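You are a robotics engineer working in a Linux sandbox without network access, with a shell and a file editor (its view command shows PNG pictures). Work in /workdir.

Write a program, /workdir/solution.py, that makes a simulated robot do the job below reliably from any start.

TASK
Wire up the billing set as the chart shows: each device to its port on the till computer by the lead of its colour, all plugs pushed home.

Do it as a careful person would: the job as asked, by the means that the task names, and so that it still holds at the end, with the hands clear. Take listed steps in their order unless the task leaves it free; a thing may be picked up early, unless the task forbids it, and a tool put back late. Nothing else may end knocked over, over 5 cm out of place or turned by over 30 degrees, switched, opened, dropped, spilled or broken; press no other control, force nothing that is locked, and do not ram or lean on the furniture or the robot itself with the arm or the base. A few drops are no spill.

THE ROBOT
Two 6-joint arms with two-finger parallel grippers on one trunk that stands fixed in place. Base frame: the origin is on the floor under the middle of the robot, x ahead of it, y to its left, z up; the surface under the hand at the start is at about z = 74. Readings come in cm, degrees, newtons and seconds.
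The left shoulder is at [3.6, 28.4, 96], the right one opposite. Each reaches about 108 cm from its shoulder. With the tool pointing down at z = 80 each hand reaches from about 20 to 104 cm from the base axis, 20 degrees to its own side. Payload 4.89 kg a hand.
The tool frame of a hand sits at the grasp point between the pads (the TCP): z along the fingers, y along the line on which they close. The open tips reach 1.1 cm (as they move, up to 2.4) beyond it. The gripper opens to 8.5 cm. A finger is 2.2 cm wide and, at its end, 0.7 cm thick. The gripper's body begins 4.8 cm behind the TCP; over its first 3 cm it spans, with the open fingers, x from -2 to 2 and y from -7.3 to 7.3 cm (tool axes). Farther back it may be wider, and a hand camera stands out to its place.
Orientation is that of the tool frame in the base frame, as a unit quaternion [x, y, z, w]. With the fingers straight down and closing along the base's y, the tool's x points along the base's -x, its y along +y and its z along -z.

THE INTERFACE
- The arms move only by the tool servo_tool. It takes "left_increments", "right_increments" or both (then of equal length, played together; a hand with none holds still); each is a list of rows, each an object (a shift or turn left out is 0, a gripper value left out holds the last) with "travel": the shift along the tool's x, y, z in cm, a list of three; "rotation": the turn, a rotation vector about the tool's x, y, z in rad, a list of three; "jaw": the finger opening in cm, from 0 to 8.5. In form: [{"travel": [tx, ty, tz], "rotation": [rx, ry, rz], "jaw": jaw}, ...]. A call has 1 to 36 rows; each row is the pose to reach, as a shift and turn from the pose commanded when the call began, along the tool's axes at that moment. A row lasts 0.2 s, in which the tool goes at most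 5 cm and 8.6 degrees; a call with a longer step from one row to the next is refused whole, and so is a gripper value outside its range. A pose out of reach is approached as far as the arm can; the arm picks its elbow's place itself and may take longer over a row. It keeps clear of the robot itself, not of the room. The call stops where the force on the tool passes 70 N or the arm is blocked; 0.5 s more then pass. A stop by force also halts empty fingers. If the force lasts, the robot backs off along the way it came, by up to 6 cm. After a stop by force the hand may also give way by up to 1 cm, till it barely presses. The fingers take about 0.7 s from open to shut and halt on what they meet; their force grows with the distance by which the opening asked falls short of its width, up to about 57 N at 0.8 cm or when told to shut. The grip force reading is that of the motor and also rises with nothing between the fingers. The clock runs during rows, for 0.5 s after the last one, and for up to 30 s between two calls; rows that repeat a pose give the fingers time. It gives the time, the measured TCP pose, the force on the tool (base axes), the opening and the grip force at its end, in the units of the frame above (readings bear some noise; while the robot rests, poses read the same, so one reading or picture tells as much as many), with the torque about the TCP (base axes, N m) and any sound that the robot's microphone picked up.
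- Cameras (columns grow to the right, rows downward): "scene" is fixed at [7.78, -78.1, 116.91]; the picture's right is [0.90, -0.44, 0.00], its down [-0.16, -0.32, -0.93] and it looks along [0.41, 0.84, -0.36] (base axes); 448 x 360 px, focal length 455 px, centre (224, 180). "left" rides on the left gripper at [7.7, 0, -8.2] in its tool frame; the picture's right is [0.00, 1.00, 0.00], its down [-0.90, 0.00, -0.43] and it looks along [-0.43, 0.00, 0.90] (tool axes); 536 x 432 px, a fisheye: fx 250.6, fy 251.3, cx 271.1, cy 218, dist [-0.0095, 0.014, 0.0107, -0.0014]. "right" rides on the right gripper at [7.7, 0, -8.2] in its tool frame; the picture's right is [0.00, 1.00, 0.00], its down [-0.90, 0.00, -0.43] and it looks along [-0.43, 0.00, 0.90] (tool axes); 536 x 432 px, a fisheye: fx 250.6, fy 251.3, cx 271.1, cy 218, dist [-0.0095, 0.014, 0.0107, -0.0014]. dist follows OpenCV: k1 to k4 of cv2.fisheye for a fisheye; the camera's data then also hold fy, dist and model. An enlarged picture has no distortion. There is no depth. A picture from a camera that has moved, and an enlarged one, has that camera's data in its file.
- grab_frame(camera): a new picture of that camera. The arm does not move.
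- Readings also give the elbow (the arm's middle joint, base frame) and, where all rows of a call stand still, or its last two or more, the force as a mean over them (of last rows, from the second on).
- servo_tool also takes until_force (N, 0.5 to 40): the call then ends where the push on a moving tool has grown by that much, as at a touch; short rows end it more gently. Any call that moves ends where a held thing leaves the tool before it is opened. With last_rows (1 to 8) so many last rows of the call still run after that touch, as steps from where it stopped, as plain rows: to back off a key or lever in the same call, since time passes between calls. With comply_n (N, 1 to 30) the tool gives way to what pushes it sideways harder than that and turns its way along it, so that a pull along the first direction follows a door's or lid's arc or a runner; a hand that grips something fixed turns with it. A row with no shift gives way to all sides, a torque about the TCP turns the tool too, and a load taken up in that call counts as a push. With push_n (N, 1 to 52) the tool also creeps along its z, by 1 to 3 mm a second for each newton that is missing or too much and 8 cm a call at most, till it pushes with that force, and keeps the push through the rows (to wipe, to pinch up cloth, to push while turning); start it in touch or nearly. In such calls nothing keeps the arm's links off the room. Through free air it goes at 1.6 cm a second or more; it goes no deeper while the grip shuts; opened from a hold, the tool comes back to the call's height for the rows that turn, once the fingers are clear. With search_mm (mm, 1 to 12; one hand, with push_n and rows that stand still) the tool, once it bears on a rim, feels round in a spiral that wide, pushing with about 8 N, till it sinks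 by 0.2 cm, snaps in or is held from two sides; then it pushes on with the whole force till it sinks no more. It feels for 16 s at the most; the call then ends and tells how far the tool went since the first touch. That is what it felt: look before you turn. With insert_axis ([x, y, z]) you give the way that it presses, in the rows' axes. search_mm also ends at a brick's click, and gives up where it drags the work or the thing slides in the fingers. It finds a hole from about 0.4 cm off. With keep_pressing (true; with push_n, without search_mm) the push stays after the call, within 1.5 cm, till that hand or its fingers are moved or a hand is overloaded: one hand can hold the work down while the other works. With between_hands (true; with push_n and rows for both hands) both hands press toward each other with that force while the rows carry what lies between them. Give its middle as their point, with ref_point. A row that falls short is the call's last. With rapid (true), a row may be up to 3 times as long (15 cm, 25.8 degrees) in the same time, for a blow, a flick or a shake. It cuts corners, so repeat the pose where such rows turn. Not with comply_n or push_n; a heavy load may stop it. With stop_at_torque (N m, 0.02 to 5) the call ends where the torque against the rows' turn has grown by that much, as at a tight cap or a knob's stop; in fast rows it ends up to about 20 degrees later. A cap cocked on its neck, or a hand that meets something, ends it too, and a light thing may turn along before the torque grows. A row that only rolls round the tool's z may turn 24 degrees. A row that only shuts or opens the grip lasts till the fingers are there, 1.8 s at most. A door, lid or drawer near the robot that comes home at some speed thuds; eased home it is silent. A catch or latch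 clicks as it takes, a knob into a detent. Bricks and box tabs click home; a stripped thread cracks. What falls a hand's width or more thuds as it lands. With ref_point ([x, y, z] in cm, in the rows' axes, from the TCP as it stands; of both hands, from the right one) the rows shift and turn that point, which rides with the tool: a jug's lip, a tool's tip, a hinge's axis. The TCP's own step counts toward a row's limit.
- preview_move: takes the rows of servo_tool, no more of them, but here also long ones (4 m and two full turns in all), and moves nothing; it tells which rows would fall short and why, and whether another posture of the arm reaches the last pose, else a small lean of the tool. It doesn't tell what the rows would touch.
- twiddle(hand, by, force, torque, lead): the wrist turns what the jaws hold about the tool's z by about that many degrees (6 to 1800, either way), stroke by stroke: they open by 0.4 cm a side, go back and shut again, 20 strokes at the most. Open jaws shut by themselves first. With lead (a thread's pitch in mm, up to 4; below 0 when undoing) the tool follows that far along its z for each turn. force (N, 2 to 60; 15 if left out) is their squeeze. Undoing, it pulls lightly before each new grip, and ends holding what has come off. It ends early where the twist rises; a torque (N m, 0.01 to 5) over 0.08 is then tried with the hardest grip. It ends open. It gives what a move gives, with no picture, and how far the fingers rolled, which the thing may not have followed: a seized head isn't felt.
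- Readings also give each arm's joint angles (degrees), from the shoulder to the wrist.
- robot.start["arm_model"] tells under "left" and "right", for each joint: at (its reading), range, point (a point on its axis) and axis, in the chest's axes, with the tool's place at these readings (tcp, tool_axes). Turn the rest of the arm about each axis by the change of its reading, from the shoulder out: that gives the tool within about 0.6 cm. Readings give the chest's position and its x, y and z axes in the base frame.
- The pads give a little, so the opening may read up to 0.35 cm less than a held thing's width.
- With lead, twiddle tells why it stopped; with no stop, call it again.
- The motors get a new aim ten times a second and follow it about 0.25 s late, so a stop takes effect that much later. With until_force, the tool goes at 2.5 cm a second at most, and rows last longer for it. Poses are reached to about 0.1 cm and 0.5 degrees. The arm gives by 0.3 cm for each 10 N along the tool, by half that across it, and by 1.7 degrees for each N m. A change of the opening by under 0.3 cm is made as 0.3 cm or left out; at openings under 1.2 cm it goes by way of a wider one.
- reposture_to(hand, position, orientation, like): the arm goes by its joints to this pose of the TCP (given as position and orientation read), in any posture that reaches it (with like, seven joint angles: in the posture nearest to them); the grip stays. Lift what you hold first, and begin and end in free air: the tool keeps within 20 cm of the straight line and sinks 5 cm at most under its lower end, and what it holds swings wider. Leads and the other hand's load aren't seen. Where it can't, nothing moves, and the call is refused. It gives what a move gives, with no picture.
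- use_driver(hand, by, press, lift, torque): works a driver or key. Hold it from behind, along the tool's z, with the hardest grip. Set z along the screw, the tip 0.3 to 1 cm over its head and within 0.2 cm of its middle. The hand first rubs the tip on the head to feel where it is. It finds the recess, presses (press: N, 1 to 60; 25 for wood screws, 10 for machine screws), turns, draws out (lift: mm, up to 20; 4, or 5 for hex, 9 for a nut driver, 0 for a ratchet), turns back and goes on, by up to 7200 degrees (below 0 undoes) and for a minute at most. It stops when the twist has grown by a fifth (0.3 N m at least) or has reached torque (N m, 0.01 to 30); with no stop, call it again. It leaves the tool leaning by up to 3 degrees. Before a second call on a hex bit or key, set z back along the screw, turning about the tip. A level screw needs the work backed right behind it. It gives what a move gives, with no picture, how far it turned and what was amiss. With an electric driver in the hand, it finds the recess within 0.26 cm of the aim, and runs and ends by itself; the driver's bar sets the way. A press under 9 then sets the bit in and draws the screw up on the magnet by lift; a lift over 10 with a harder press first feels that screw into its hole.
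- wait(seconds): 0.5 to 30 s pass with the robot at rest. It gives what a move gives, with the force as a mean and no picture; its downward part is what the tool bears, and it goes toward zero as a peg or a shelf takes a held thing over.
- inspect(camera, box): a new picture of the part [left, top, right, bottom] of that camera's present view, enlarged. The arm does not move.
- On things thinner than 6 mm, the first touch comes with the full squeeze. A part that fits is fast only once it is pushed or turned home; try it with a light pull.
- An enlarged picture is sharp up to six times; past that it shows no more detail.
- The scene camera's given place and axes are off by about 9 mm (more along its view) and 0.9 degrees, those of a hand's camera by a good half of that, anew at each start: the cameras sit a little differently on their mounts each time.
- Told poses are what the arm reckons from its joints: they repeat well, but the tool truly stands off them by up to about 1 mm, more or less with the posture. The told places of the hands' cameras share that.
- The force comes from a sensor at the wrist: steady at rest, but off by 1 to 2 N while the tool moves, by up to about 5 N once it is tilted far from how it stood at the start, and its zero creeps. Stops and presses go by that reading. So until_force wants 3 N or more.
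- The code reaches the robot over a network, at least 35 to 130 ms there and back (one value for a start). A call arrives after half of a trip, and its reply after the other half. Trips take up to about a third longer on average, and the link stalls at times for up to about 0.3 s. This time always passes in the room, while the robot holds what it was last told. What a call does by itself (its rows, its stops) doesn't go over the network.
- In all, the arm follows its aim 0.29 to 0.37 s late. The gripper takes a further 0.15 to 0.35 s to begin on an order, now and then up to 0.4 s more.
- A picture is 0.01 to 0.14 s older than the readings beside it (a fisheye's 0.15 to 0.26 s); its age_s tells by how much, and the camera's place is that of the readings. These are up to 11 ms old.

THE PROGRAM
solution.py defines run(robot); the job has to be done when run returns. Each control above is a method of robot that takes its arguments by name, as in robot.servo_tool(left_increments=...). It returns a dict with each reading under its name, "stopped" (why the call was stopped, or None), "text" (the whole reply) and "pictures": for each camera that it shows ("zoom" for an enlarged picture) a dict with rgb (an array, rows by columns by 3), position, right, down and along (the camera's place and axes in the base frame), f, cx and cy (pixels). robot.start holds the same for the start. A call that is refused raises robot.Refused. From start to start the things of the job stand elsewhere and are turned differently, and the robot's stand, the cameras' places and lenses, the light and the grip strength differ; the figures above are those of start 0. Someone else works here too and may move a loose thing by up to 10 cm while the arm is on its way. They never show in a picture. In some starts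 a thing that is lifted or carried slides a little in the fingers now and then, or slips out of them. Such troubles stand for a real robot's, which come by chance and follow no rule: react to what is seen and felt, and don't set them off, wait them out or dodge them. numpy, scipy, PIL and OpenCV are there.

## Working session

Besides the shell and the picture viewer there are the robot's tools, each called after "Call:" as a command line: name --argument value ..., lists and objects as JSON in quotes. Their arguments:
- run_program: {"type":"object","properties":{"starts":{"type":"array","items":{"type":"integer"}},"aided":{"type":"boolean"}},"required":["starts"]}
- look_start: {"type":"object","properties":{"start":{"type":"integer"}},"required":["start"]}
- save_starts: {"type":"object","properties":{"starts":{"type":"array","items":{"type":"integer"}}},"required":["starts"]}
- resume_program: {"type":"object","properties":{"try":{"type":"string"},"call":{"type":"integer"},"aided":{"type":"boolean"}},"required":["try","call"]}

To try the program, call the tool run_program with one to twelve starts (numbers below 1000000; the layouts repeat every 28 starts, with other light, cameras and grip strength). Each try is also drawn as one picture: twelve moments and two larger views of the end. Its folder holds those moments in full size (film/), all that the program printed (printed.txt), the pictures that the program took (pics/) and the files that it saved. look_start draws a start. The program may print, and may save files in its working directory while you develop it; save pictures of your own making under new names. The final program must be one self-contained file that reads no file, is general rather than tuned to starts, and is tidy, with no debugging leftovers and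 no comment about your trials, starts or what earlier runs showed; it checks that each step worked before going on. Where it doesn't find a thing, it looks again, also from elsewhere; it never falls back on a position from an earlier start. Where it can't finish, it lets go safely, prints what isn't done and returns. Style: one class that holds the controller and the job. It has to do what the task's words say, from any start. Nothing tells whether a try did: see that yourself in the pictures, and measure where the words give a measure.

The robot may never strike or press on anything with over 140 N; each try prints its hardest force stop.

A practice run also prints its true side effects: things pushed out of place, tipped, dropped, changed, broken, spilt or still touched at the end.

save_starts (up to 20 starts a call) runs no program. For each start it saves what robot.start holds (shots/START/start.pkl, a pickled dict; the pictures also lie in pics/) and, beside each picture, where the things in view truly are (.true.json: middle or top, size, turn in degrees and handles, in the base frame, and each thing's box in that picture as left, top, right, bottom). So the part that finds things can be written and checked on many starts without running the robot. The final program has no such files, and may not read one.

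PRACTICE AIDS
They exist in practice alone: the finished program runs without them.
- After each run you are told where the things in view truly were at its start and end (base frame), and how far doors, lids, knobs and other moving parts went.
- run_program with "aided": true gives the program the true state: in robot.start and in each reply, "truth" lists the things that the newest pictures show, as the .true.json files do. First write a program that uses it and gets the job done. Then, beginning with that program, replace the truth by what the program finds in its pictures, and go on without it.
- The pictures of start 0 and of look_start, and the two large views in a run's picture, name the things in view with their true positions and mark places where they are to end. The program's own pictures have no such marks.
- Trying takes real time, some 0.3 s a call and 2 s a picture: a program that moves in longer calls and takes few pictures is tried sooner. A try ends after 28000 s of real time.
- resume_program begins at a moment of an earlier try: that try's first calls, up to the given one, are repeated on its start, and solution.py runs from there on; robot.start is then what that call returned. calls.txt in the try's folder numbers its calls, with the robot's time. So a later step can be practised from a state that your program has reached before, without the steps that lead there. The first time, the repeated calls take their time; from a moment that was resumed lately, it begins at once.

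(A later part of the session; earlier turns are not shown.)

View /workdir/view/a.png

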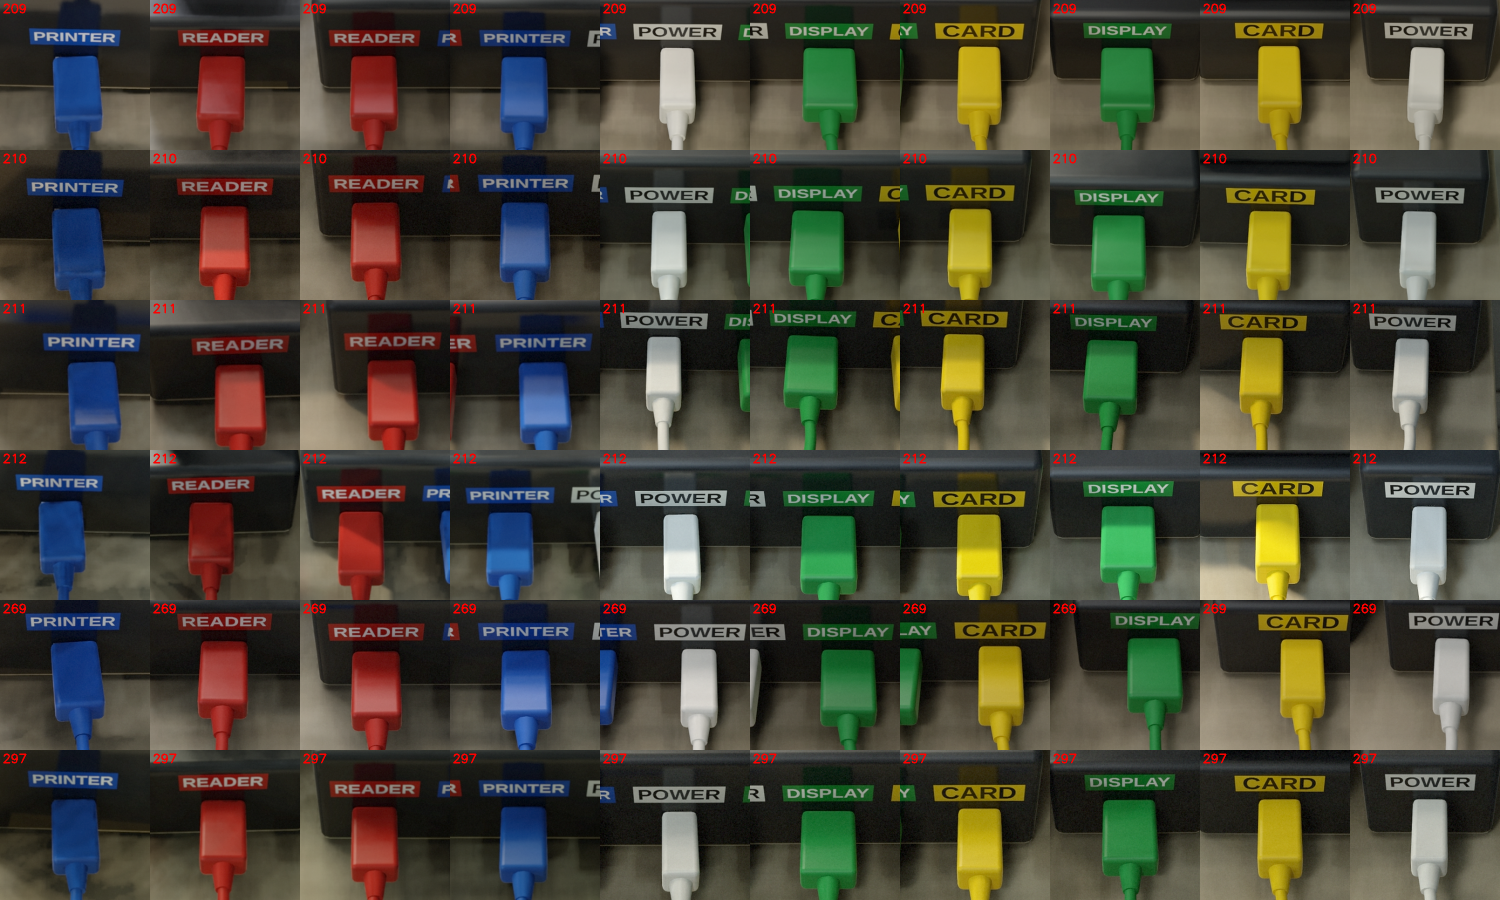

